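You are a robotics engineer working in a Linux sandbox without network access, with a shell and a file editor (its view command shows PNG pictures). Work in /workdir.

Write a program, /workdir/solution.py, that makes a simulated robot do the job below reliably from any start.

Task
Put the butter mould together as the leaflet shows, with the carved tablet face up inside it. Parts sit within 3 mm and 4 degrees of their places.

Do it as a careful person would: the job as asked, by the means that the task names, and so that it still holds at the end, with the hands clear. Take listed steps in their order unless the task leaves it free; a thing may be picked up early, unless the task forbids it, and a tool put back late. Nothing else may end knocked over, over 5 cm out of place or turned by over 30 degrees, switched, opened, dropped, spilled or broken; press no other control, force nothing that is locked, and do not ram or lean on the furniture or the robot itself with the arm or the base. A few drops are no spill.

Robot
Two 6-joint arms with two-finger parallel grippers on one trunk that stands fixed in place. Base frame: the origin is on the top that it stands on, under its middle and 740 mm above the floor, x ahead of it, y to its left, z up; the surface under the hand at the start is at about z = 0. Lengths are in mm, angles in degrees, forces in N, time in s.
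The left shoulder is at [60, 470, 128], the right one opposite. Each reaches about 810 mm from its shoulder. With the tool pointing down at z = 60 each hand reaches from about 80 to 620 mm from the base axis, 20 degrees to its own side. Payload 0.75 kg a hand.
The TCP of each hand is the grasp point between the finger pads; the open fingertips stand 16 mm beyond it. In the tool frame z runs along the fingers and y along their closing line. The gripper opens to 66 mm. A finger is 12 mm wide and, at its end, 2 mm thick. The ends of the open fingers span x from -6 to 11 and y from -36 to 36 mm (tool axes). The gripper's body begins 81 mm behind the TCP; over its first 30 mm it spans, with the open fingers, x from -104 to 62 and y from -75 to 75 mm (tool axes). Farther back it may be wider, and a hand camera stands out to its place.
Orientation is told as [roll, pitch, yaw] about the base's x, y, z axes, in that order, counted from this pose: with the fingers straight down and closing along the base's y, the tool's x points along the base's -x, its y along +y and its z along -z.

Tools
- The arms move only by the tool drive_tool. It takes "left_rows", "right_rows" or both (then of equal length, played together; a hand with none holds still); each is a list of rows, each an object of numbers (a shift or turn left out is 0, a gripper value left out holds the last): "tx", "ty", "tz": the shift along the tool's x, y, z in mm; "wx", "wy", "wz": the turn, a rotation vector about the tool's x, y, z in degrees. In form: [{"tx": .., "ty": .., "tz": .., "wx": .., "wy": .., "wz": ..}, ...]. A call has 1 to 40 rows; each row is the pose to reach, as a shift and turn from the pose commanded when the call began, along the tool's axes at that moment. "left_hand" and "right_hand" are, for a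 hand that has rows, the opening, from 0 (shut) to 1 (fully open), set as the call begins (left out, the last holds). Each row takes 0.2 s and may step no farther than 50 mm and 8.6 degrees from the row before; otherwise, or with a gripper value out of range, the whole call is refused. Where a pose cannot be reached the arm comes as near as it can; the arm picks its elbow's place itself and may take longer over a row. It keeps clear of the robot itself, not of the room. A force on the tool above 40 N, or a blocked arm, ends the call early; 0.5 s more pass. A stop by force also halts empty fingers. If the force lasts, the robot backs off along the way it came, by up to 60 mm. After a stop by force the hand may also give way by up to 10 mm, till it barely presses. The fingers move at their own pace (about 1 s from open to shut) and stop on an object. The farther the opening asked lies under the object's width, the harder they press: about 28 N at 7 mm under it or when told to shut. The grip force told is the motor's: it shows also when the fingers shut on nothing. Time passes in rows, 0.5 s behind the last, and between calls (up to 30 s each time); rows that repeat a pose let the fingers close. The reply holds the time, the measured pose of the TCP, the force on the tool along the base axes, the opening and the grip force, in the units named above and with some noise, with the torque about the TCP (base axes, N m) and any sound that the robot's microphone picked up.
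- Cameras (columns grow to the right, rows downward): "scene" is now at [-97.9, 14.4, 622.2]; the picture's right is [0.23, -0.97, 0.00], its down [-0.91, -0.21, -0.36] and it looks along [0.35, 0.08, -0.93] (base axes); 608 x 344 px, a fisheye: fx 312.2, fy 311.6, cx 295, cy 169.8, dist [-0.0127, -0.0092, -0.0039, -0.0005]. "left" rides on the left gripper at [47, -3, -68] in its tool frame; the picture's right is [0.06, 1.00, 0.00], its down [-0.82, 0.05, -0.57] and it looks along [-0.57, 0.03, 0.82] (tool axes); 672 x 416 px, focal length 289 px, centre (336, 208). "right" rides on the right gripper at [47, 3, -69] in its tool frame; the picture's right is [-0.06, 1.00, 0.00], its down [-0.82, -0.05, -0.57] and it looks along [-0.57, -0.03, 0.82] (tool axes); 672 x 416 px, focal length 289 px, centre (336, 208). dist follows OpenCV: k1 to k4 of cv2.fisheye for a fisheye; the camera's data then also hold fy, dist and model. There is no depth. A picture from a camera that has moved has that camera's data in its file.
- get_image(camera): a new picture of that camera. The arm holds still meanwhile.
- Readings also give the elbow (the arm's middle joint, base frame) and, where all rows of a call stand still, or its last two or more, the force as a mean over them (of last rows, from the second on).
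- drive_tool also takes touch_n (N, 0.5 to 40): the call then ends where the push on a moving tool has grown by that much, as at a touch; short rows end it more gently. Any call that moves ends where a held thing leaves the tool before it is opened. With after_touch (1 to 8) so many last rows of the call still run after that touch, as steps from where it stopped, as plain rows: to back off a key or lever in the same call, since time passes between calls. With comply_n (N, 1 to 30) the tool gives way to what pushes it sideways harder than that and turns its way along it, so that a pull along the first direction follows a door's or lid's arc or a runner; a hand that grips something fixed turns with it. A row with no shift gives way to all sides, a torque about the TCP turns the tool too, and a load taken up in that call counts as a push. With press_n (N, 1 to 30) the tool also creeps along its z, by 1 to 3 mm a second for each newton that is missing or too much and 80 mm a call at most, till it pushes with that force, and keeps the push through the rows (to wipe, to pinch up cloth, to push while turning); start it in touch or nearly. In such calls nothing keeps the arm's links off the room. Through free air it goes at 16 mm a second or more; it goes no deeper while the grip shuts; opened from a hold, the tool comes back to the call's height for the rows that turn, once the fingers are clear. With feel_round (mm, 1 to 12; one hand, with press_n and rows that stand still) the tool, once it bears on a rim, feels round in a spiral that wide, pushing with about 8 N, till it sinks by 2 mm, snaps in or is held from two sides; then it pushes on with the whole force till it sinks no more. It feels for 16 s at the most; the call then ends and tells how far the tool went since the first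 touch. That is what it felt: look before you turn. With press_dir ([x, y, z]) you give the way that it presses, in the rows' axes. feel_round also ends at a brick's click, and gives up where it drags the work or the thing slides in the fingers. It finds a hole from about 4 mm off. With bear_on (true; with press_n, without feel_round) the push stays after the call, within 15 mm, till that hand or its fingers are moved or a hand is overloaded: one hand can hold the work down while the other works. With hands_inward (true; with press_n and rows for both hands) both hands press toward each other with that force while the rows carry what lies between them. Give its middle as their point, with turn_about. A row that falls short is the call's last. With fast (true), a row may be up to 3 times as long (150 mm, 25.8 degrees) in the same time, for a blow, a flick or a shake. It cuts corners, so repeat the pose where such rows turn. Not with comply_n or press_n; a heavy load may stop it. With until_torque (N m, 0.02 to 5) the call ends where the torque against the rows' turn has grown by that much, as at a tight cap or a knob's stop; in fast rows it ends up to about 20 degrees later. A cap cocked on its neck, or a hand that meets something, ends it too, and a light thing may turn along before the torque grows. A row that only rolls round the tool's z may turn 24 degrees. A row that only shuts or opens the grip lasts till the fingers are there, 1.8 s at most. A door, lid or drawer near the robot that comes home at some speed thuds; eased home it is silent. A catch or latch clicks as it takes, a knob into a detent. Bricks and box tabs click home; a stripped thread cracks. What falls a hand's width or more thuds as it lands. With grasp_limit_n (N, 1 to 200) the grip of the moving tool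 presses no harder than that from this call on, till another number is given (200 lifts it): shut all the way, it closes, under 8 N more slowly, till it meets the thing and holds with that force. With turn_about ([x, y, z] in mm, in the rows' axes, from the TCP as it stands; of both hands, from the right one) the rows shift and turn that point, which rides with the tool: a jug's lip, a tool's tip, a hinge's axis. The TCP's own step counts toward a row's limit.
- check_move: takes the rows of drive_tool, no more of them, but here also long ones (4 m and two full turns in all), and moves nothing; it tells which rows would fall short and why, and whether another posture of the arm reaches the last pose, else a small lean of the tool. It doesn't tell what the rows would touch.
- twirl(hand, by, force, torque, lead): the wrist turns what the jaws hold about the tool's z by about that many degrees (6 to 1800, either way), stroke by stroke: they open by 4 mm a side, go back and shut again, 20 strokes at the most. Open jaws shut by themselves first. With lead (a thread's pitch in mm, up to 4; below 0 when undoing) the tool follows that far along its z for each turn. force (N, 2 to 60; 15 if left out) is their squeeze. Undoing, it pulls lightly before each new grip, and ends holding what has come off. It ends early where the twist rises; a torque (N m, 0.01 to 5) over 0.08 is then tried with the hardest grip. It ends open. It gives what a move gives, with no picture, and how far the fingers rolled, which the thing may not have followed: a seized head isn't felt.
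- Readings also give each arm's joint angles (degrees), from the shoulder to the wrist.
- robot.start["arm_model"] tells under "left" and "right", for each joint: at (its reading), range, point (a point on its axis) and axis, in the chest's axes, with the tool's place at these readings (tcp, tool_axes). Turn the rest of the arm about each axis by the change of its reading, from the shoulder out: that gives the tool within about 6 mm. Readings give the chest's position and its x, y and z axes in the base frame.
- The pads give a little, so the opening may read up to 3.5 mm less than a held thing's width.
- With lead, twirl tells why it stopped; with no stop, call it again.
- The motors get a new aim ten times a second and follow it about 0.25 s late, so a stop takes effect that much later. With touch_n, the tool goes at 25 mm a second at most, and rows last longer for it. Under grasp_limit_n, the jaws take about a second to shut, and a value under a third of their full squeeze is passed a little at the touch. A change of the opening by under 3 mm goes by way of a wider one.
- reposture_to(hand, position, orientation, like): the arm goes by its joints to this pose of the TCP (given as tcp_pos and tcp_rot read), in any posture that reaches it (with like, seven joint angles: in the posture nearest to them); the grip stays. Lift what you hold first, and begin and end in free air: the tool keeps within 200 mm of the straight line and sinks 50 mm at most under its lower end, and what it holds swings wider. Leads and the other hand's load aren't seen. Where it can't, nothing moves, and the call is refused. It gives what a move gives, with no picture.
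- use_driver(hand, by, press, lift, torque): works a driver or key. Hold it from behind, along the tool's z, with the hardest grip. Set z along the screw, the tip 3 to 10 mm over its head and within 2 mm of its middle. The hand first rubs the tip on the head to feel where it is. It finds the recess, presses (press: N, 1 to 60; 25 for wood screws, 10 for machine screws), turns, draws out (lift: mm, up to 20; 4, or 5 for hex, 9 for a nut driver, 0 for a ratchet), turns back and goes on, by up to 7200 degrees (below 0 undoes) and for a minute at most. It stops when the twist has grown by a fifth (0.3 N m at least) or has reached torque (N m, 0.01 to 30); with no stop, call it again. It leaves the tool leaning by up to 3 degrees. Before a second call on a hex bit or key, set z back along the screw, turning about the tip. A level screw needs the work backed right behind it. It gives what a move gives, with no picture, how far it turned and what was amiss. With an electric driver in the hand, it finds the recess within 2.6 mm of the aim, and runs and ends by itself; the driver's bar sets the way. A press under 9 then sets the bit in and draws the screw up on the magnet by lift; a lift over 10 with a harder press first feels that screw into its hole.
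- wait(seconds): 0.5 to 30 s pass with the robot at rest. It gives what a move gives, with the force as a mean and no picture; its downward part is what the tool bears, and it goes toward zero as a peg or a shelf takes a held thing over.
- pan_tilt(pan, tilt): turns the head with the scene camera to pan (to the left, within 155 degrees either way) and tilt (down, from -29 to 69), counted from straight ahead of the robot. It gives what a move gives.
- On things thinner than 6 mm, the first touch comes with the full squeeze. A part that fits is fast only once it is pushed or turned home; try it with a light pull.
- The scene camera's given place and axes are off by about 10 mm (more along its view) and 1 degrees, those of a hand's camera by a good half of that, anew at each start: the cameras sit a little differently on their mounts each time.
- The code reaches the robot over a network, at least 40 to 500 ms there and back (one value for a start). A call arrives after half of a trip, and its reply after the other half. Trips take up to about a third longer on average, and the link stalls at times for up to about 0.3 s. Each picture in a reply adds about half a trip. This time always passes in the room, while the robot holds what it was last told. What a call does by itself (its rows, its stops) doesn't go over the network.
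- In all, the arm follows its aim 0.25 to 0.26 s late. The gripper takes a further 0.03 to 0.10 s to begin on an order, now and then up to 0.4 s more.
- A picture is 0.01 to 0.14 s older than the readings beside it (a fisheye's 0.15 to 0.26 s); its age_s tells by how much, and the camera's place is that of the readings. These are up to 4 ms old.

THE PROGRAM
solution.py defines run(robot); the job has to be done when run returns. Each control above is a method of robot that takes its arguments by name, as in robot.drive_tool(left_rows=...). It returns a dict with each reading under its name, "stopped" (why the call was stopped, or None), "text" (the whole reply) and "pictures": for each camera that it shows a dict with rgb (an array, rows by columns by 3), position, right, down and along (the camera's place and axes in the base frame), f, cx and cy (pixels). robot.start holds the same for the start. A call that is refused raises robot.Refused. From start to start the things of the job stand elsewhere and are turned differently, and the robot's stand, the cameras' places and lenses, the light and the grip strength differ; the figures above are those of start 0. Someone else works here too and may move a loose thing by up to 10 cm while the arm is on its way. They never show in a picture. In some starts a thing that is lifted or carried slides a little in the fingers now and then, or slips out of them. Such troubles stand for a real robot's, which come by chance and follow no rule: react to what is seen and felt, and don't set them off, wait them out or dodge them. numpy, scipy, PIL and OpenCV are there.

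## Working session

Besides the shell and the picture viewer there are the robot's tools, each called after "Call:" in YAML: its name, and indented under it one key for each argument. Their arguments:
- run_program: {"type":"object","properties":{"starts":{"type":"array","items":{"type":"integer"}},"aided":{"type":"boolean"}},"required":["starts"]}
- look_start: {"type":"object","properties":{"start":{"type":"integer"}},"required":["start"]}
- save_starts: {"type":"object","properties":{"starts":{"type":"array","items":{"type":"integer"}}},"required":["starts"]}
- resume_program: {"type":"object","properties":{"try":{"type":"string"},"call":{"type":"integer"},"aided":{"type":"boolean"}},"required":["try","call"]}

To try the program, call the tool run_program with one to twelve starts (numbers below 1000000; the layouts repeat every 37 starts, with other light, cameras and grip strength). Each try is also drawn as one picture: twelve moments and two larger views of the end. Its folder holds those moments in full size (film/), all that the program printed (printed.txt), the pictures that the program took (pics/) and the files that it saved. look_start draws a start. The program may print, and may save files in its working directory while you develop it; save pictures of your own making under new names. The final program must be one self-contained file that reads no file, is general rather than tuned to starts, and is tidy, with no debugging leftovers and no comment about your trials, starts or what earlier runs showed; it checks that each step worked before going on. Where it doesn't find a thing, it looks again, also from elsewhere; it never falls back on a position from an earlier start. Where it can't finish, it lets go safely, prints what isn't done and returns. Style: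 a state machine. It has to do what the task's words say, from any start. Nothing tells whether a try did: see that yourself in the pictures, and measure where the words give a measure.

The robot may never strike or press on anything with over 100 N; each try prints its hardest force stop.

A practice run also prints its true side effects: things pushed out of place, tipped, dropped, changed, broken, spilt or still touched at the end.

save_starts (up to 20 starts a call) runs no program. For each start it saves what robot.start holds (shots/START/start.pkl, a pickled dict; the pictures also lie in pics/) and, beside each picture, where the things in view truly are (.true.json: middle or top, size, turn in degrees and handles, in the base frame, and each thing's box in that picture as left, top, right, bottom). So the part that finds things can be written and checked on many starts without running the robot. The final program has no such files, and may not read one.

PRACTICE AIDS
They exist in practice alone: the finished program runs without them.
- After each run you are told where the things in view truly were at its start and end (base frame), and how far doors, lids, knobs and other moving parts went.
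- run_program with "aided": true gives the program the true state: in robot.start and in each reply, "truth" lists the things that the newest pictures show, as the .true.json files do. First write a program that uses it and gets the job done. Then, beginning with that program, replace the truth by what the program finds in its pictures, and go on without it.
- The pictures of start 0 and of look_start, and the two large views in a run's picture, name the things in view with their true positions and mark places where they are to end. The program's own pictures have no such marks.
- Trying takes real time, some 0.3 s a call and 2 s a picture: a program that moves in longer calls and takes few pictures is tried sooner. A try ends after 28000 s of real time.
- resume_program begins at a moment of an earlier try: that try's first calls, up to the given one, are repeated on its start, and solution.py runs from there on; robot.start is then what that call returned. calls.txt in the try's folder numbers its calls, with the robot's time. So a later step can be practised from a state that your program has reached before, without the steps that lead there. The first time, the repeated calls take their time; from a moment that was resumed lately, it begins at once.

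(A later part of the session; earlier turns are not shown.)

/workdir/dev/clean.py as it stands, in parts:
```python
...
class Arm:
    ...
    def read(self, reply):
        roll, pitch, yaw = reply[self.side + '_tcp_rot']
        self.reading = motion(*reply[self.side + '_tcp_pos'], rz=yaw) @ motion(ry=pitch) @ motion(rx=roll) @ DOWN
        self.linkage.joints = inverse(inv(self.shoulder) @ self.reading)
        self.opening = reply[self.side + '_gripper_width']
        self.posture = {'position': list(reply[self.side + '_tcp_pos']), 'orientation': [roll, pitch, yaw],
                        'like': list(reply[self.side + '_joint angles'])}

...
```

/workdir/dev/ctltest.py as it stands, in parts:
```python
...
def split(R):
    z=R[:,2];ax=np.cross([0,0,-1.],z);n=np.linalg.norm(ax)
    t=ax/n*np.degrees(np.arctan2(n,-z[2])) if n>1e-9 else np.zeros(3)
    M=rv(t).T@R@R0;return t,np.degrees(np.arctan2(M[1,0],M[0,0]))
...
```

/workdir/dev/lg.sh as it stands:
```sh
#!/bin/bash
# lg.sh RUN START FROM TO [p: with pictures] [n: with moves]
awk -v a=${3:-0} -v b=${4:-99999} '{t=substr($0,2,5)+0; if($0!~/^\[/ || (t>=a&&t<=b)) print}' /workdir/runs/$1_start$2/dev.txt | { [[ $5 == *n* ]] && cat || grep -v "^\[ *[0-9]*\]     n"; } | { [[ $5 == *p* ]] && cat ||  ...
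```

Call:
run_program:
  starts: [118,151,139,123,124,125,126,127,128,129,130,132]
  aided: true

```text
start 118: the program ran to its end; ended at 1470 s after 665 calls; force stops 0; side effects: none; picture: runs/038_start118/film.png
truly, at the start (base frame, mm): butter mould base middle [226.0, -44.0, 14.0], turned -145.0 degrees; carved tablet middle [225.0, -429.0, 9.0], turned -91.0 degrees; grooved side middle [151.0, 226.0, 38.0], turned -87.0 degrees; end board middle [402.0, 296.0, 34.0], turned -89.0 degrees; wooden clamp middle [376.0, -499.0, 23.0], turned -28.0 degrees; grooved side middle [207.0, 229.0, 38.0], turned -87.0 degrees; end board middle [405.0, 200.0, 34.0], turned -89.0 degrees; wooden clamp middle [319.0, -241.0, 23.0], turned 99.0 degrees; butter rammer middle [457.0, -302.0, 32.0], turned -99.0 degrees; side holder middle [179.0, 228.0, 8.0], turned -87.0 degrees; end holder middle [404.0, 248.0, 8.0], turned -89.0 degrees; leaflet middle [591.0, 10.0, 133.0], turned -96.0 degrees
truly, at the end (base frame, mm): butter mould base middle [200.0, -6.0, 14.0], turned -180.0 degrees; carved tablet middle [200.0, -6.0, 30.0], turned 0.0 degrees; grooved side middle [199.0, 27.0, 51.0], turned -179.0 degrees; end board middle [145.0, -7.0, 55.0], turned 91.0 degrees; wooden clamp middle [274.0, -6.0, 76.0], turned 1.0 degrees; grooved side middle [200.0, -40.0, 51.0], turned 1.0 degrees; end board middle [253.0, -6.0, 55.0], turned -89.0 degrees; wooden clamp middle [126.0, -7.0, 76.0], turned -179.0 degrees; butter rammer middle [199.0, -6.0, 97.0], turned 1.0 degrees; end holder middle [403.0, 249.0, 8.0], turned -87.0 degrees; side holder middle [179.0, 228.0, 8.0], turned -87.0 degrees
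214s CARRY side the side slipped from the fingers
223s DROPPED side from 110: [206, 231, 43] tilt 3 z [6, 80] lost 1
419s CARRY side the side slipped from the fingers
429s DROPPED side from 117: [207, 233, 43] tilt 3 z [6, 80] lost 1
655s CARRY end the end slipped from the fingers
665s DROPPED end from 117: [168, -5, 92] tilt 47 z [51, 133] lost 1
796s CARRY end the end slipped from the fingers
962s GRASP end the fingers did not get round the end
995s GRASP end the fingers did not get round the end
The butter mould is together.
checks 88 cpu 301 real 2741

start 151: the program ran to its end; ended at 1796 s after 785 calls; force stops 0; side effects: none; picture: runs/038_start151/film.png
truly, at the start (base frame, mm): butter mould base middle [136.0, -249.0, 14.0], turned 88.0 degrees; carved tablet middle [139.0, 35.0, 9.0], turned 135.0 degrees; grooved side middle [174.0, 230.0, 38.0], turned -74.0 degrees; end board middle [340.0, 238.0, 34.0], turned -55.0 degrees; wooden clamp middle [296.0, -275.0, 23.0], turned 86.0 degrees; grooved side middle [227.0, 246.0, 38.0], turned -74.0 degrees; end board middle [395.0, 159.0, 34.0], turned -55.0 degrees; wooden clamp middle [216.0, -476.0, 23.0], turned 16.0 degrees; butter rammer middle [309.0, -138.0, 32.0], turned -11.0 degrees; end holder middle [368.0, 198.0, 8.0], turned -55.0 degrees; side holder middle [200.0, 238.0, 8.0], turned -74.0 degrees; leaflet middle [598.0, -103.0, 133.0], turned -91.0 degrees
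truly, at the end (base frame, mm): butter mould base middle [339.0, 11.0, 14.0], turned 164.0 degrees; carved tablet middle [339.0, 11.0, 30.0], turned -16.0 degrees; grooved side middle [348.0, 43.0, 51.0], turned 164.0 degrees; end board middle [390.0, -4.0, 55.0], turned 74.0 degrees; wooden clamp middle [267.0, 32.0, 76.0], turned 164.0 degrees; grooved side middle [329.0, -21.0, 51.0], turned -16.0 degrees; end board middle [286.0, 27.0, 55.0], turned -106.0 degrees; wooden clamp middle [409.0, -10.0, 76.0], turned -16.0 degrees; butter rammer middle [337.0, 12.0, 97.0], turned -17.0 degrees; side holder middle [200.0, 238.0, 8.0], turned -74.0 degrees
216s CARRY side the side slipped from the fingers
226s DROPPED side from 110: [172, 236, 43] tilt 3 z [6, 80] lost 1
434s CARRY side the side slipped from the fingers
690s CARRY end the end slipped from the fingers
700s DROPPED end from 115: [339, 135, 5] tilt 90 z [0, 10] lost 1
797s SEAT end the end is not where it was seen
916s GRASP end the fingers did not get round the end
977s GRASP end the fingers did not get round the end
1116s GRASP end the fingers did not get round the end
1241s CARRY end the end slipped from the fingers
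1252s DROPPED end from 146: [157, -29, 5] tilt 90 z [0, 10] lost 1
The butter mould is together.
checks 126 cpu 268 real 3050

start 139: the program ran to its end; ended at 1362 s after 628 calls; force stops 0; side effects: none; picture: runs/038_start139/film.png
truly, at the start (base frame, mm): butter mould base middle [367.0, 16.0, 14.0], turned 147.0 degrees; carved tablet middle [221.0, -207.0, 9.0], turned 90.0 degrees; grooved side middle [183.0, 327.0, 38.0], turned -125.0 degrees; end board middle [426.0, 387.0, 34.0], turned -57.0 degrees; wooden clamp middle [148.0, -38.0, 23.0], turned -42.0 degrees; grooved side middle [229.0, 296.0, 38.0], turned -125.0 degrees; end board middle [479.0, 307.0, 34.0], turned -57.0 degrees; wooden clamp middle [236.0, -304.0, 23.0], turned 67.0 degrees; butter rammer middle [380.0, -231.0, 32.0], turned 83.0 degrees; end holder middle [452.0, 347.0, 8.0], turned -57.0 degrees; side holder middle [206.0, 312.0, 8.0], turned -125.0 degrees; leaflet middle [624.0, -50.0, 133.0], turned -85.0 degrees
truly, at the end (base frame, mm): butter mould base middle [285.0, 33.0, 14.0], turned 90.0 degrees; carved tablet middle [284.0, 33.0, 30.0], turned 90.0 degrees; grooved side middle [318.0, 33.0, 51.0], turned 90.0 degrees; end board middle [285.0, 87.0, 55.0], turned -180.0 degrees; wooden clamp middle [284.0, 107.0, 76.0], turned 90.0 degrees; grooved side middle [251.0, 33.0, 51.0], turned -90.0 degrees; end board middle [285.0, -22.0, 55.0], turned -180.0 degrees; wooden clamp middle [284.0, -41.0, 76.0], turned 90.0 degrees; butter rammer middle [285.0, 34.0, 97.0], turned 90.0 degrees; end holder middle [451.0, 348.0, 8.0], turned -56.0 degrees; side holder middle [206.0, 312.0, 8.0], turned -125.0 degrees
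175s CARRY side the side slipped from the fingers
183s DROPPED side from 112: [180, 104, 7] tilt 90 z [0, 14] lost 2
629s CARRY end the end slipped from the fingers
637s DROPPED end from 115: [421, 275, 5] tilt 90 z [0, 10] lost 1
954s TAKE_OVER clamp there is no clear way for the right arm
1010s CARRY clamp the clamp slipped from the fingers
1023s DROPPED clamp from 157: [121, -99, 7] tilt 90 z [0, 14] lost 1
1075s GRASP clamp the fingers did not get round the clamp
1319s lift out rammer
The butter mould is together.
checks 6 cpu 263 real 2741

start 123: the program ran to its end; ended at 1117 s after 568 calls; force stops 0; side effects: none; picture: runs/038_start123/film.png
truly, at the start (base frame, mm): butter mould base middle [135.0, -69.0, 14.0], turned -94.0 degrees; carved tablet middle [268.0, -170.0, 9.0], turned -99.0 degrees; grooved side middle [38.0, 256.0, 38.0], turned -118.0 degrees; end board middle [293.0, 267.0, 34.0], turned -85.0 degrees; wooden clamp middle [276.0, -401.0, 23.0], turned -108.0 degrees; grooved side middle [88.0, 230.0, 38.0], turned -118.0 degrees; end board middle [301.0, 171.0, 34.0], turned -85.0 degrees; wooden clamp middle [-11.0, -218.0, 23.0], turned 150.0 degrees; butter rammer middle [263.0, -315.0, 32.0], turned -16.0 degrees; leaflet middle [457.0, -106.0, 133.0], turned -89.0 degrees; end holder middle [297.0, 219.0, 8.0], turned -85.0 degrees; side holder middle [63.0, 243.0, 8.0], turned -118.0 degrees
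truly, at the end (base frame, mm): butter mould base middle [165.0, -24.0, 14.0], turned -105.0 degrees; carved tablet middle [164.0, -24.0, 30.0], turned -105.0 degrees; grooved side middle [196.0, -33.0, 51.0], turned 75.0 degrees; end board middle [150.0, -77.0, 55.0], turned 165.0 degrees; wooden clamp middle [184.0, 47.0, 76.0], turned -105.0 degrees; grooved side middle [133.0, -16.0, 51.0], turned -105.0 degrees; end board middle [178.0, 28.0, 55.0], turned -15.0 degrees; wooden clamp middle [146.0, -96.0, 76.0], turned 75.0 degrees; butter rammer middle [165.0, -26.0, 97.0], turned 75.0 degrees; end holder middle [297.0, 221.0, 8.0], turned -85.0 degrees
175s CARRY side the side slipped from the fingers
185s DROPPED side from 82: [42, 261, 43] tilt 3 z [6, 80] lost 1
441s CARRY end the end slipped from the fingers
449s DROPPED end from 116: [225, 229, 5] tilt 90 z [0, 10] lost 1
618s CARRY end the end slipped from the fingers
628s DROPPED end from 67: [266, -70, 5] tilt 90 z [0, 10] lost 1
The butter mould is together.
checks 55 cpu 166 real 2166

start 124: the program ran to its end; ended at 1351 s after 615 calls; force stops 0; side effects: none; picture: runs/038_start124/film.png
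truly, at the start (base frame, mm): butter mould base middle [328.0, -98.0, 14.0], turned 119.0 degrees; carved tablet middle [321.0, -496.0, 9.0], turned -21.0 degrees; grooved side middle [173.0, 242.0, 38.0], turned -76.0 degrees; end board middle [492.0, 242.0, 34.0], turned -105.0 degrees; wooden clamp middle [92.0, -131.0, 23.0], turned 41.0 degrees; grooved side middle [227.0, 256.0, 38.0], turned -76.0 degrees; end board middle [467.0, 149.0, 34.0], turned -105.0 degrees; wooden clamp middle [413.0, -308.0, 23.0], turned 11.0 degrees; butter rammer middle [298.0, -351.0, 32.0], turned -50.0 degrees; leaflet middle [589.0, -135.0, 133.0], turned -88.0 degrees; end holder middle [479.0, 195.0, 8.0], turned -105.0 degrees; side holder middle [200.0, 249.0, 8.0], turned -76.0 degrees
truly, at the end (base frame, mm): butter mould base middle [222.0, -12.0, 14.0], turned 165.0 degrees; carved tablet middle [222.0, -12.0, 30.0], turned -15.0 degrees; grooved side middle [213.0, -43.0, 51.0], turned -15.0 degrees; end board middle [170.0, 3.0, 55.0], turned -105.0 degrees; wooden clamp middle [112.0, -121.0, 7.0], turned -102.0 degrees; grooved side middle [231.0, 20.0, 51.0], turned 165.0 degrees; end board middle [274.0, -25.0, 55.0], turned -105.0 degrees; wooden clamp middle [294.0, -30.0, 76.0], turned -15.0 degrees; butter rammer middle [298.0, -351.0, 32.0], turned -50.0 degrees; side holder middle [199.0, 251.0, 8.0], turned -76.0 degrees
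242s CARRY side the side slipped from the fingers
250s DROPPED side from 70: [226, 259, 43] tilt 3 z [6, 80] lost 1
497s CHECK end the side does not sit right
650s CARRY clamp the clamp slipped from the fingers
660s DROPPED clamp from 116: [155, -88, 37] tilt 17 z [-1, 74] lost 1
674s SEARCH clamp the clamp is not where it was seen
871s CARRY clamp the clamp slipped from the fingers
880s DROPPED clamp from 118: [163, -140, 7] tilt 90 z [0, 14] lost 1
944s GRASP clamp the fingers did not get round the clamp
1008s GRASP clamp the fingers did not get round the clamp
1073s GRASP clamp the fingers did not get round the clamp
1197s GRASP clamp the fingers did not get round the clamp
1260s GRASP clamp the fingers did not get round the clamp
1319s GRASP clamp the fingers did not get round the clamp
Not in place: clamp, rammer (the fingers did not get round the clamp).
checks 25 cpu 272 real 2503

start 125: the program ran to its end; ended at 1161 s after 497 calls; force stops 0; side effects: none; picture: runs/038_start125/film.png
truly, at the start (base frame, mm): butter mould base middle [375.0, 175.0, 14.0], turned -117.0 degrees; carved tablet middle [163.0, 136.0, 9.0], turned -33.0 degrees; grooved side middle [258.0, 460.0, 38.0], turned -86.0 degrees; end board middle [432.0, 478.0, 34.0], turned -96.0 degrees; wooden clamp middle [239.0, -150.0, 23.0], turned -36.0 degrees; grooved side middle [314.0, 464.0, 38.0], turned -86.0 degrees; end board middle [421.0, 383.0, 34.0], turned -96.0 degrees; wooden clamp middle [213.0, -33.0, 23.0], turned -141.0 degrees; butter rammer middle [355.0, -54.0, 32.0], turned 75.0 degrees; end holder middle [427.0, 431.0, 8.0], turned -96.0 degrees; side holder middle [286.0, 462.0, 8.0], turned -86.0 degrees; leaflet middle [613.0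, 225.0, 133.0], turned -88.0 degrees
truly, at the end (base frame, mm): butter mould base middle [361.0, 107.0, 14.0], turned -180.0 degrees; grooved side middle [361.0, 73.0, 51.0], turned 0.0 degrees; end board middle [415.0, 107.0, 55.0], turned -90.0 degrees; wooden clamp middle [435.0, 107.0, 76.0], turned 0.0 degrees; grooved side middle [361.0, 140.0, 51.0], turned -180.0 degrees; end board middle [307.0, 106.0, 55.0], turned -90.0 degrees; wooden clamp middle [287.0, 106.0, 76.0], turned -180.0 degrees; butter rammer middle [362.0, 106.0, 97.0], turned 0.0 degrees; side holder middle [284.0, 462.0, 8.0], turned -86.0 degrees; end holder middle [425.0, 431.0, 8.0], turned -97.0 degrees
178s CARRY side the side slipped from the fingers
189s DROPPED side from 110: [312, 256, 32] tilt 0 z [0, 64] lost 1
401s CARRY side the side slipped from the fingers
412s DROPPED side from 130: [301, 250, 32] tilt 0 z [0, 64] lost 1
680s CHECK end the side does not sit right
824s CARRY clamp the clamp slipped from the fingers
834s DROPPED clamp from 26: [218, -138, 23] tilt 0 z [0, 46] lost 1
The butter mould is together.
checks 4 cpu 184 real 2113

start 126: the program ran to its end; ended at 1562 s after 694 calls; force stops 0; side effects: none; picture: runs/038_start126/film.png
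truly, at the start (base frame, mm): butter mould base middle [295.0, -20.0, 14.0], turned 20.0 degrees; carved tablet middle [297.0, -357.0, 9.0], turned -13.0 degrees; grooved side middle [196.0, 254.0, 38.0], turned -119.0 degrees; end board middle [375.0, 265.0, 34.0], turned -96.0 degrees; wooden clamp middle [252.0, -166.0, 23.0], turned -103.0 degrees; grooved side middle [245.0, 227.0, 38.0], turned -119.0 degrees; end board middle [365.0, 170.0, 34.0], turned -96.0 degrees; wooden clamp middle [272.0, -488.0, 23.0], turned -58.0 degrees; butter rammer middle [430.0, -294.0, 32.0], turned 6.0 degrees; end holder middle [370.0, 218.0, 8.0], turned -96.0 degrees; side holder middle [221.0, 240.0, 8.0], turned -119.0 degrees; leaflet middle [570.0, 69.0, 133.0], turned -91.0 degrees
truly, at the end (base frame, mm): butter mould base middle [248.0, 3.0, 14.0], turned -4.0 degrees; grooved side middle [246.0, -30.0, 51.0], turned -4.0 degrees; wooden clamp middle [174.0, 8.0, 76.0], turned -4.0 degrees; grooved side middle [250.0, 36.0, 51.0], turned 176.0 degrees; end board middle [194.0, 7.0, 55.0], turned -94.0 degrees; wooden clamp middle [322.0, -1.0, 76.0], turned -4.0 degrees; butter rammer middle [248.0, 4.0, 97.0], turned -4.0 degrees; side holder middle [221.0, 241.0, 8.0], turned -119.0 degrees; end holder middle [371.0, 218.0, 8.0], turned -96.0 degrees
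256s CARRY side the side slipped from the fingers
265s DROPPED side from 132: [252, -86, 22] tilt 119 z [0, 44] lost 1
454s GRASP side the fingers did not get round the side
518s GRASP side the fingers did not get round the side
912s CARRY clamp the clamp slipped from the fingers
919s DROPPED clamp from 115: [264, -443, 7] tilt 90 z [0, 14] lost 1
1097s CARRY clamp the clamp slipped from the fingers
1108s DROPPED clamp from 157: [123, -8, 37] tilt 17 z [-1, 74] lost 1
The butter mould is together.
checks 31 cpu 309 real 3042

start 127: the program ran to its end; ended at 1300 s after 575 calls; force stops 0; side effects: none; picture: runs/038_start127/film.png
truly, at the start (base frame, mm): butter mould base middle [313.0, -25.0, 14.0], turned 179.0 degrees; carved tablet middle [167.0, -250.0, 9.0], turned 0.0 degrees; grooved side middle [155.0, 243.0, 38.0], turned -64.0 degrees; end board middle [334.0, 225.0, 34.0], turned -83.0 degrees; wooden clamp middle [268.0, -265.0, 23.0], turned -160.0 degrees; grooved side middle [205.0, 268.0, 38.0], turned -64.0 degrees; end board middle [346.0, 130.0, 34.0], turned -83.0 degrees; wooden clamp middle [254.0, -413.0, 23.0], turned -132.0 degrees; butter rammer middle [120.0, -32.0, 32.0], turned -124.0 degrees; end holder middle [340.0, 178.0, 8.0], turned -83.0 degrees; side holder middle [180.0, 256.0, 8.0], turned -64.0 degrees; leaflet middle [573.0, 46.0, 133.0], turned -101.0 degrees
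truly, at the end (base frame, mm): butter mould base middle [258.0, 28.0, 14.0], turned 119.0 degrees; grooved side middle [287.0, 45.0, 51.0], turned 119.0 degrees; end board middle [285.0, -19.0, 55.0], turned -151.0 degrees; wooden clamp middle [221.0, 93.0, 76.0], turned -61.0 degrees; grooved side middle [229.0, 12.0, 51.0], turned -61.0 degrees; end board middle [232.0, 76.0, 55.0], turned -151.0 degrees; wooden clamp middle [294.0, -36.0, 76.0], turned -61.0 degrees; butter rammer middle [258.0, 30.0, 97.0], turned -61.0 degrees; side holder middle [180.0, 257.0, 8.0], turned -64.0 degrees
151s GRASP tablet the tablet slipped from the fingers
297s CARRY side the side slipped from the fingers
307s DROPPED side from 71: [193, 104, 61] tilt 11 z [12, 111] lost 1
513s CARRY side the side slipped from the fingers
523s DROPPED side from 66: [39, 142, 7] tilt 90 z [0, 14] lost 1
756s CARRY end the end slipped from the fingers
766s DROPPED end from 73: [337, 205, 45] tilt 62 z [5, 85] lost 1
The butter mould is together.
checks 20 cpu 201 real 2468

start 128: the program ran to its end; ended at 1424 s after 608 calls; force stops 0; side effects: none; picture: runs/038_start128/film.png
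truly, at the start (base frame, mm): butter mould base middle [211.0, -60.0, 14.0], turned -67.0 degrees; carved tablet middle [280.0, -412.0, 9.0], turned 96.0 degrees; grooved side middle [162.0, 219.0, 38.0], turned -53.0 degrees; end board middle [381.0, 216.0, 34.0], turned -100.0 degrees; wooden clamp middle [127.0, -242.0, 23.0], turned -113.0 degrees; grooved side middle [207.0, 252.0, 38.0], turned -53.0 degrees; end board middle [364.0, 121.0, 34.0], turned -100.0 degrees; wooden clamp middle [363.0, -271.0, 23.0], turned -102.0 degrees; butter rammer middle [398.0, -62.0, 32.0], turned 63.0 degrees; end holder middle [373.0, 168.0, 8.0], turned -100.0 degrees; leaflet middle [573.0, -70.0, 133.0], turned -91.0 degrees; side holder middle [185.0, 236.0, 8.0], turned -53.0 degrees
truly, at the end (base frame, mm): butter mould base middle [218.0, -4.0, 14.0], turned -30.0 degrees; carved tablet middle [218.0, -5.0, 30.0], turned 150.0 degrees; grooved side middle [202.0, -33.0, 51.0], turned -30.0 degrees; end board middle [171.0, 23.0, 55.0], turned -120.0 degrees; wooden clamp middle [154.0, 33.0, 76.0], turned 149.0 degrees; grooved side middle [235.0, 24.0, 51.0], turned 150.0 degrees; end board middle [265.0, -32.0, 55.0], turned -120.0 degrees; wooden clamp middle [282.0, -42.0, 76.0], turned -31.0 degrees; butter rammer middle [220.0, -4.0, 97.0], turned -30.0 degrees; side holder middle [184.0, 236.0, 8.0], turned -53.0 degrees
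94s CARRY tablet the tablet slipped from the fingers
112s SEARCH tablet the tablet is not where it was seen
292s CARRY side the side slipped from the fingers
303s DROPPED side from 71: [205, 145, 30] tilt 93 z [16, 44] lost 1
352s GRASP side the fingers did not get round the side
542s INSPECT side there is no way to grasp the side
596s INSPECT side there is no way to grasp the side
907s lift out side
981s CARRY end the end slipped from the fingers
990s DROPPED end from 113: [381, 216, 34] tilt 0 z [6, 62] lost 1
1252s CARRY clamp the clamp slipped from the fingers
1260s DROPPED clamp from 93: [121, -239, 23] tilt 0 z [0, 46] lost 1
The butter mould is together.
checks 13 cpu 385 real 2834

start 129: the program ran to its end; ended at 1120 s after 545 calls; force stops 0; side effects: none; picture: runs/038_start129/film.png
truly, at the start (base frame, mm): butter mould base middle [249.0, -48.0, 14.0], turned 166.0 degrees; carved tablet middle [437.0, -63.0, 9.0], turned -126.0 degrees; grooved side middle [230.0, 268.0, 38.0], turned -105.0 degrees; end board middle [403.0, 293.0, 34.0], turned -96.0 degrees; wooden clamp middle [80.0, -193.0, 23.0], turned -148.0 degrees; grooved side middle [284.0, 253.0, 38.0], turned -105.0 degrees; end board middle [393.0, 198.0, 34.0], turned -96.0 degrees; wooden clamp middle [476.0, -263.0, 23.0], turned -57.0 degrees; butter rammer middle [312.0, -302.0, 32.0], turned 112.0 degrees; end holder middle [398.0, 245.0, 8.0], turned -96.0 degrees; side holder middle [257.0, 260.0, 8.0], turned -105.0 degrees; leaflet middle [639.0, 19.0, 133.0], turned -85.0 degrees
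truly, at the end (base frame, mm): butter mould base middle [213.0, -7.0, 14.0], turned 165.0 degrees; carved tablet middle [212.0, -6.0, 30.0], turned -15.0 degrees; grooved side middle [204.0, -39.0, 51.0], turned -15.0 degrees; end board middle [160.0, 7.0, 55.0], turned -106.0 degrees; wooden clamp middle [284.0, -26.0, 76.0], turned 164.0 degrees; grooved side middle [222.0, 25.0, 51.0], turned 165.0 degrees; end board middle [265.0, -21.0, 55.0], turned 75.0 degrees; wooden clamp middle [141.0, 12.0, 76.0], turned 164.0 degrees; butter rammer middle [213.0, -6.0, 97.0], turned 165.0 degrees; side holder middle [257.0, 260.0, 8.0], turned -105.0 degrees; end holder middle [397.0, 245.0, 8.0], turned -96.0 degrees
93s GRASP tablet the tablet slipped from the fingers
358s CARRY end the end slipped from the fingers
368s DROPPED end from 119: [317, 96, 5] tilt 90 z [0, 10] lost 1
642s CARRY clamp the clamp slipped from the fingers
650s DROPPED clamp from 114: [80, -193, 23] tilt 0 z [0, 46] lost 1
794s CARRY clamp the clamp slipped from the fingers
802s DROPPED clamp from 136: [255, -228, 7] tilt 90 z [0, 14] lost 1
The butter mould is together.
checks 0 cpu 174 real 2290

start 130: the program ran to its end; ended at 916 s after 427 calls; force stops 0; side effects: none; picture: runs/038_start130/film.png
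truly, at the start (base frame, mm): butter mould base middle [393.0, -46.0, 14.0], turned -69.0 degrees; carved tablet middle [183.0, -237.0, 9.0], turned -22.0 degrees; grooved side middle [193.0, 244.0, 38.0], turned -73.0 degrees; end board middle [446.0, 281.0, 34.0], turned -124.0 degrees; wooden clamp middle [359.0, -225.0, 23.0], turned 116.0 degrees; grooved side middle [246.0, 260.0, 38.0], turned -73.0 degrees; end board middle [393.0, 201.0, 34.0], turned -124.0 degrees; wooden clamp middle [277.0, -523.0, 23.0], turned -139.0 degrees; butter rammer middle [436.0, -395.0, 32.0], turned -95.0 degrees; end holder middle [419.0, 241.0, 8.0], turned -124.0 degrees; side holder middle [219.0, 252.0, 8.0], turned -73.0 degrees; leaflet middle [632.0, -72.0, 133.0], turned -86.0 degrees
truly, at the end (base frame, mm): butter mould base middle [223.0, -15.0, 14.0], turned -15.0 degrees; carved tablet middle [223.0, -15.0, 30.0], turned -15.0 degrees; grooved side middle [232.0, 17.0, 51.0], turned 165.0 degrees; end board middle [275.0, -29.0, 55.0], turned -105.0 degrees; wooden clamp middle [294.0, -33.0, 76.0], turned 165.0 degrees; grooved side middle [214.0, -46.0, 51.0], turned -15.0 degrees; end board middle [171.0, -1.0, 55.0], turned -105.0 degrees; wooden clamp middle [152.0, 6.0, 76.0], turned -15.0 degrees; butter rammer middle [223.0, -13.0, 97.0], turned -15.0 degrees; side holder middle [219.0, 253.0, 8.0], turned -73.0 degrees; end holder middle [419.0, 241.0, 8.0], turned -124.0 degrees
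167s CARRY side the side slipped from the fingers
176s DROPPED side from 71: [197, 192, 48] tilt 0 z [16, 80] lost 1
316s CARRY side the side slipped from the fingers
326s DROPPED side from 62: [75, 79, 32] tilt 0 z [0, 64] lost 1
601s CARRY clamp the clamp slipped from the fingers
610s DROPPED clamp from 115: [333, -176, 23] tilt 0 z [0, 46] lost 1
The butter mould is together.
checks 24 cpu 145 real 1763

start 132: the program ran to its end; ended at 809 s after 397 calls; force stops 0; side effects: none; picture: runs/038_start132/film.png
truly, at the start (base frame, mm): butter mould base middle [338.0, -22.0, 14.0], turned 95.0 degrees; carved tablet middle [225.0, -302.0, 9.0], turned 70.0 degrees; grooved side middle [127.0, 254.0, 38.0], turned -95.0 degrees; end board middle [315.0, 354.0, 34.0], turned -89.0 degrees; wooden clamp middle [256.0, -420.0, 23.0], turned -62.0 degrees; grooved side middle [182.0, 248.0, 38.0], turned -95.0 degrees; end board middle [316.0, 258.0, 34.0], turned -89.0 degrees; wooden clamp middle [358.0, -246.0, 23.0], turned -139.0 degrees; butter rammer middle [186.0, -56.0, 32.0], turned -104.0 degrees; end holder middle [316.0, 306.0, 8.0], turned -89.0 degrees; leaflet middle [568.0, 5.0, 133.0], turned -95.0 degrees; side holder middle [154.0, 251.0, 8.0], turned -95.0 degrees
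truly, at the end (base frame, mm): butter mould base middle [310.0, 43.0, 14.0], turned 135.0 degrees; carved tablet middle [310.0, 42.0, 30.0], turned 135.0 degrees; grooved side middle [286.0, 19.0, 51.0], turned -45.0 degrees; end board middle [118.0, 79.0, 5.0], turned 86.0 degrees; wooden clamp middle [256.0, -420.0, 23.0], turned -62.0 degrees; grooved side middle [333.0, 66.0, 51.0], turned 135.0 degrees; end board middle [271.0, 80.0, 55.0], turned -136.0 degrees; wooden clamp middle [358.0, -246.0, 23.0], turned -139.0 degrees; butter rammer middle [186.0, -56.0, 32.0], turned -104.0 degrees; end holder middle [316.0, 307.0, 8.0], turned -89.0 degrees; side holder middle [154.0, 252.0, 8.0], turned -95.0 degrees
58s CARRY base the base slipped from the fingers
429s CARRY end the end slipped from the fingers
439s DROPPED end from 71: [314, 353, 39] tilt 10 z [6, 72] lost 1
472s SEARCH end the end is not where it was seen
616s CARRY end the end slipped from the fingers
626s DROPPED end from 55: [257, 401, 5] tilt 90 z [0, 10] lost 1
721s TAKE_OVER end the other hand cannot take the end
734s CHOOSE end there is no way to lift the end
734s CHOOSE end there is no way to lift the end
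734s CHOOSE end there is no way to lift the end
734s CHOOSE end there is no way to lift the end
734s CHOOSE end there is no way to lift the end
734s CHOOSE end there is no way to lift the end
Not in place: end, clamp, clamp, rammer (there is no way to lift the end).
checks 65 cpu 136 real 1533
```

```bash
cd /workdir; W=170 dev/lg.sh 038 124 880 1100 | grep "PLACE\|plan\|RECOVER\|DRAG\|PUSH\|TAKE" | head -20; echo; W=170 dev/lg.sh 038 132 626 740 | grep "PLACE\|plan\|RECOVER\|DRAG\|PUSH\|TAKE\|OFFER" | head -12; grep -c "DRAG call\|PUSH call" runs/038_*/dev.txt | tr '\n' ' '
```

```text
[ 903] PLACE clamp True merits [0.9 0.89 0.45 0.48] centre [ 159. -141. 7.] up [0. 1. 0.] (90, 0) true ([163.0, -140.0, 7.0], 90)
[ 914] plan right clamp cost 1.6 grasp [ 25. 11. 32. -90. 0. 0.] at [ 166. -163. 7.] seat [ 300. 84. 159. 0. -69. -166.]
[ 922] PLACE clamp True merits [0.85 0.85 0.4 0.39] centre [ 158. -141. 7.] up [0. 1. 0.] (90, 0) true ([163.0, -140.0, 7.0], 90)
[ 922] plan right clamp cost 1.6 grasp [ 25. 11. 32. -90. 0. 0.] at [ 167. -162. 7.] seat [ 300. 84. 159. 0. -69. -166.]
[ 944] RECOVER call 459 right clamp w 36.1 Trouble('the fingers did not get round the clamp')
[ 968] PLACE clamp True merits [0.82 0.85 0.45 0.43] centre [ 159. -134. 7.] up [0. 1. 0.] (90, 0) true ([161.0, -132.0, 7.0], 90)
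[ 979] plan right clamp cost 1.8 grasp [ 25. 11. 32. -90. 0. 0.] at [ 163. -156. 7.] seat [ 300. 84. 159. 0. -69. -166.]
[ 988] PLACE clamp True merits [0.85 0.84 0.39 0.39] centre [ 156. -134. 7.] up [0. 1. 0.] (90, 0) true ([161.0, -132.0, 7.0], 90)
[ 988] plan right clamp cost 1.8 grasp [ 25. 11. 32. -90. 0. 0.] at [ 163. -155. 7.] seat [ 300. 84. 159. 0. -69. -166.]
[ 1008] RECOVER call 483 right clamp w 36.0 Trouble('the fingers did not get round the clamp')
[ 1032] PLACE clamp True merits [0.87 0.86 0.45 0.45] centre [ 157. -128. 7.] up [0. 1. 0.] (90, 0) true ([159.0, -124.0, 7.0], 90)
[ 1044] plan right clamp cost 1.9 grasp [ 25. 11. 32. -90. 0. 0.] at [ 159. -149. 7.] seat [ 300. 84. 159. 0. -69. -166.]
[ 1052] PLACE clamp True merits [0.85 0.84 0.39 0.39] centre [ 155. -125. 7.] up [0. 1. 0.] (90, 0) true ([159.0, -124.0, 7.0], 90)
[ 1052] plan right clamp cost 1.9 grasp [ 25. 11. 32. -90. 0. 0.] at [ 160. -147. 7.] seat [ 300. 84. 159. 0. -69. -166.]
[ 1073] RECOVER call 507 right clamp w 35.8 Trouble('the fingers did not get round the clamp')
[ 1097] PLACE clamp True merits [0.45 0.44 0.83 0.85] centre [ 156. -118. 7.] up [0. 1. 0.] (90, 0) true ([158.0, -116.0, 7.0], 90)

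[ 652] PLACE end True merits [0.86 0.88 0.59 0.59] centre [257. 397. 5.] up [ 0. -1. 0.] (-90, 0) true ([257.0, 401.0, 5.0], 90)
[ 663] plan left end cost 3.6 grasp [ 19. -13. 28. 0. -127. 127.] at [258. 424. 5.] seat [ 160. 120. 155. 0. 69. -166.]
[ 675] PLACE end True merits [0.98 1. 0.6 0.61] centre [258. 396. 5.] up [ 0. -1. 0.] (-90, 0) true ([257.0, 401.0, 5.0], 90)
[ 675] plan left end cost 4.1 grasp [-19. -13. 28. 90. 0. 0.] at [257. 368. 5.] seat [ 265. -80. 155. 0. 69. -166.]
[ 708] TAKE left end miss [-2.6 -8.7 -0.8 0.3 -0.5 0.4] w 55.4 F [ 0. -0. 4.]
[ 710] OFFER call 365 left end w 55.4
[ 721] TAKE_OVER call 369 left end w 55.4
[ 721] RECOVER call 369 left end w 55.4 Trouble('the other hand cannot take the end')
[ 734] RECOVER call 374 left end w 55.4 Trouble('there is no way to lift the end')
[ 734] RECOVER call 376 left end w 55.4 Trouble('there is no way to lift the end')
[ 734] RECOVER call 378 left end w 55.4 Trouble('there is no way to lift the end')
[ 734] RECOVER call 380 left end w 55.4 Trouble('there is no way to lift the end')
runs/038_start118/dev.txt:0 runs/038_start123/dev.txt:1 runs/038_start124/dev.txt:1 runs/038_start125/dev.txt:0 runs/038_start126/dev.txt:4 runs/038_start127/dev.txt:0 runs/038_start128/dev.txt:1 runs/038_start129/dev.txt:1 runs/038_start130/dev.txt:0 runs/038_start132/dev.txt:0 runs/038_start139/dev.txt:1 runs/038_start151/dev.txt:2 
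```

```bash
cd /workdir; python3 - <<'E'
import glob,re,pickle,numpy as np
np.set_printoptions(precision=1,suppress=True,linewidth=200)
for f in sorted(glob.glob('runs/03[158]_*/dev.txt')):
    L=open(f).read().split('\n')
    for i,l in enumerate(L):
        if 'did not get round' in l and 'RECOVER' in l:
            pre=[x for x in L[:i] if 'PLACE' in x and 'true' in x];post=[x for x in L[i:] if 'PLACE' in x and 'true' in x]
            pl=[x for x in L[:i] if ' plan ' in x][-1];t=float(l[1:6])
            r=[x for x in pickle.load(open(f[:-7]+'rec.pkl','rb')) if x['state']=='grasp' and x['clock']<=t+.6][-1]
            print(f[5:17],int(t),l.split()[-1][:-2],pl.split('cost')[1].split()[0],re.sub(r' +',' ',pre[-1].split('centre')[1]).replace('.0',''),'->',post and post[0].split('true')[1].replace('.0',''),'F',r['force'].round(),'dq',r['aim']-r['q'])
E
```

```text
031_start110 576 clamp 1.7  [ 247. -247. 7.] up [ 0. -1. 0.] (-90, 0) true ([251, -247, 7], 90) -> [] F [-0.  1.  2.] dq [ 0.8  1.7  0.9  0.  -2.1  1.1]
031_start110 606 clamp 1.7  [ 247. -247. 7.] up [ 0. -1. 0.] (-90, 0) true ([251, -247, 7], 90) -> [] F [-0. -0.  3.] dq [-0.4  3.8  2.3 -1.  -7.2  1. ]
031_start110 635 clamp 1.8  [ 247. -247. 7.] up [ 0. -1. 0.] (-90, 0) true ([251, -247, 7], 90) -> [] F [0. 0. 1.] dq [ -0.3   5.6   3.8  -0.8 -11.6   2. ]
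031_start114 712 clamp 2.8  [ 162. -159. 7.] up [0. 1. 0.] (90, 0) true ([157, -158, 7], 90) ->  ([152, -153, 7], 90) F [ 0. -0.  1.] dq [-0.1  0.2  0.7  0.3 -0.2 -0.4]Traceback (most recent call last):
  File "<stdin>", line 10, in <module>
IndexError: list index out of range
```

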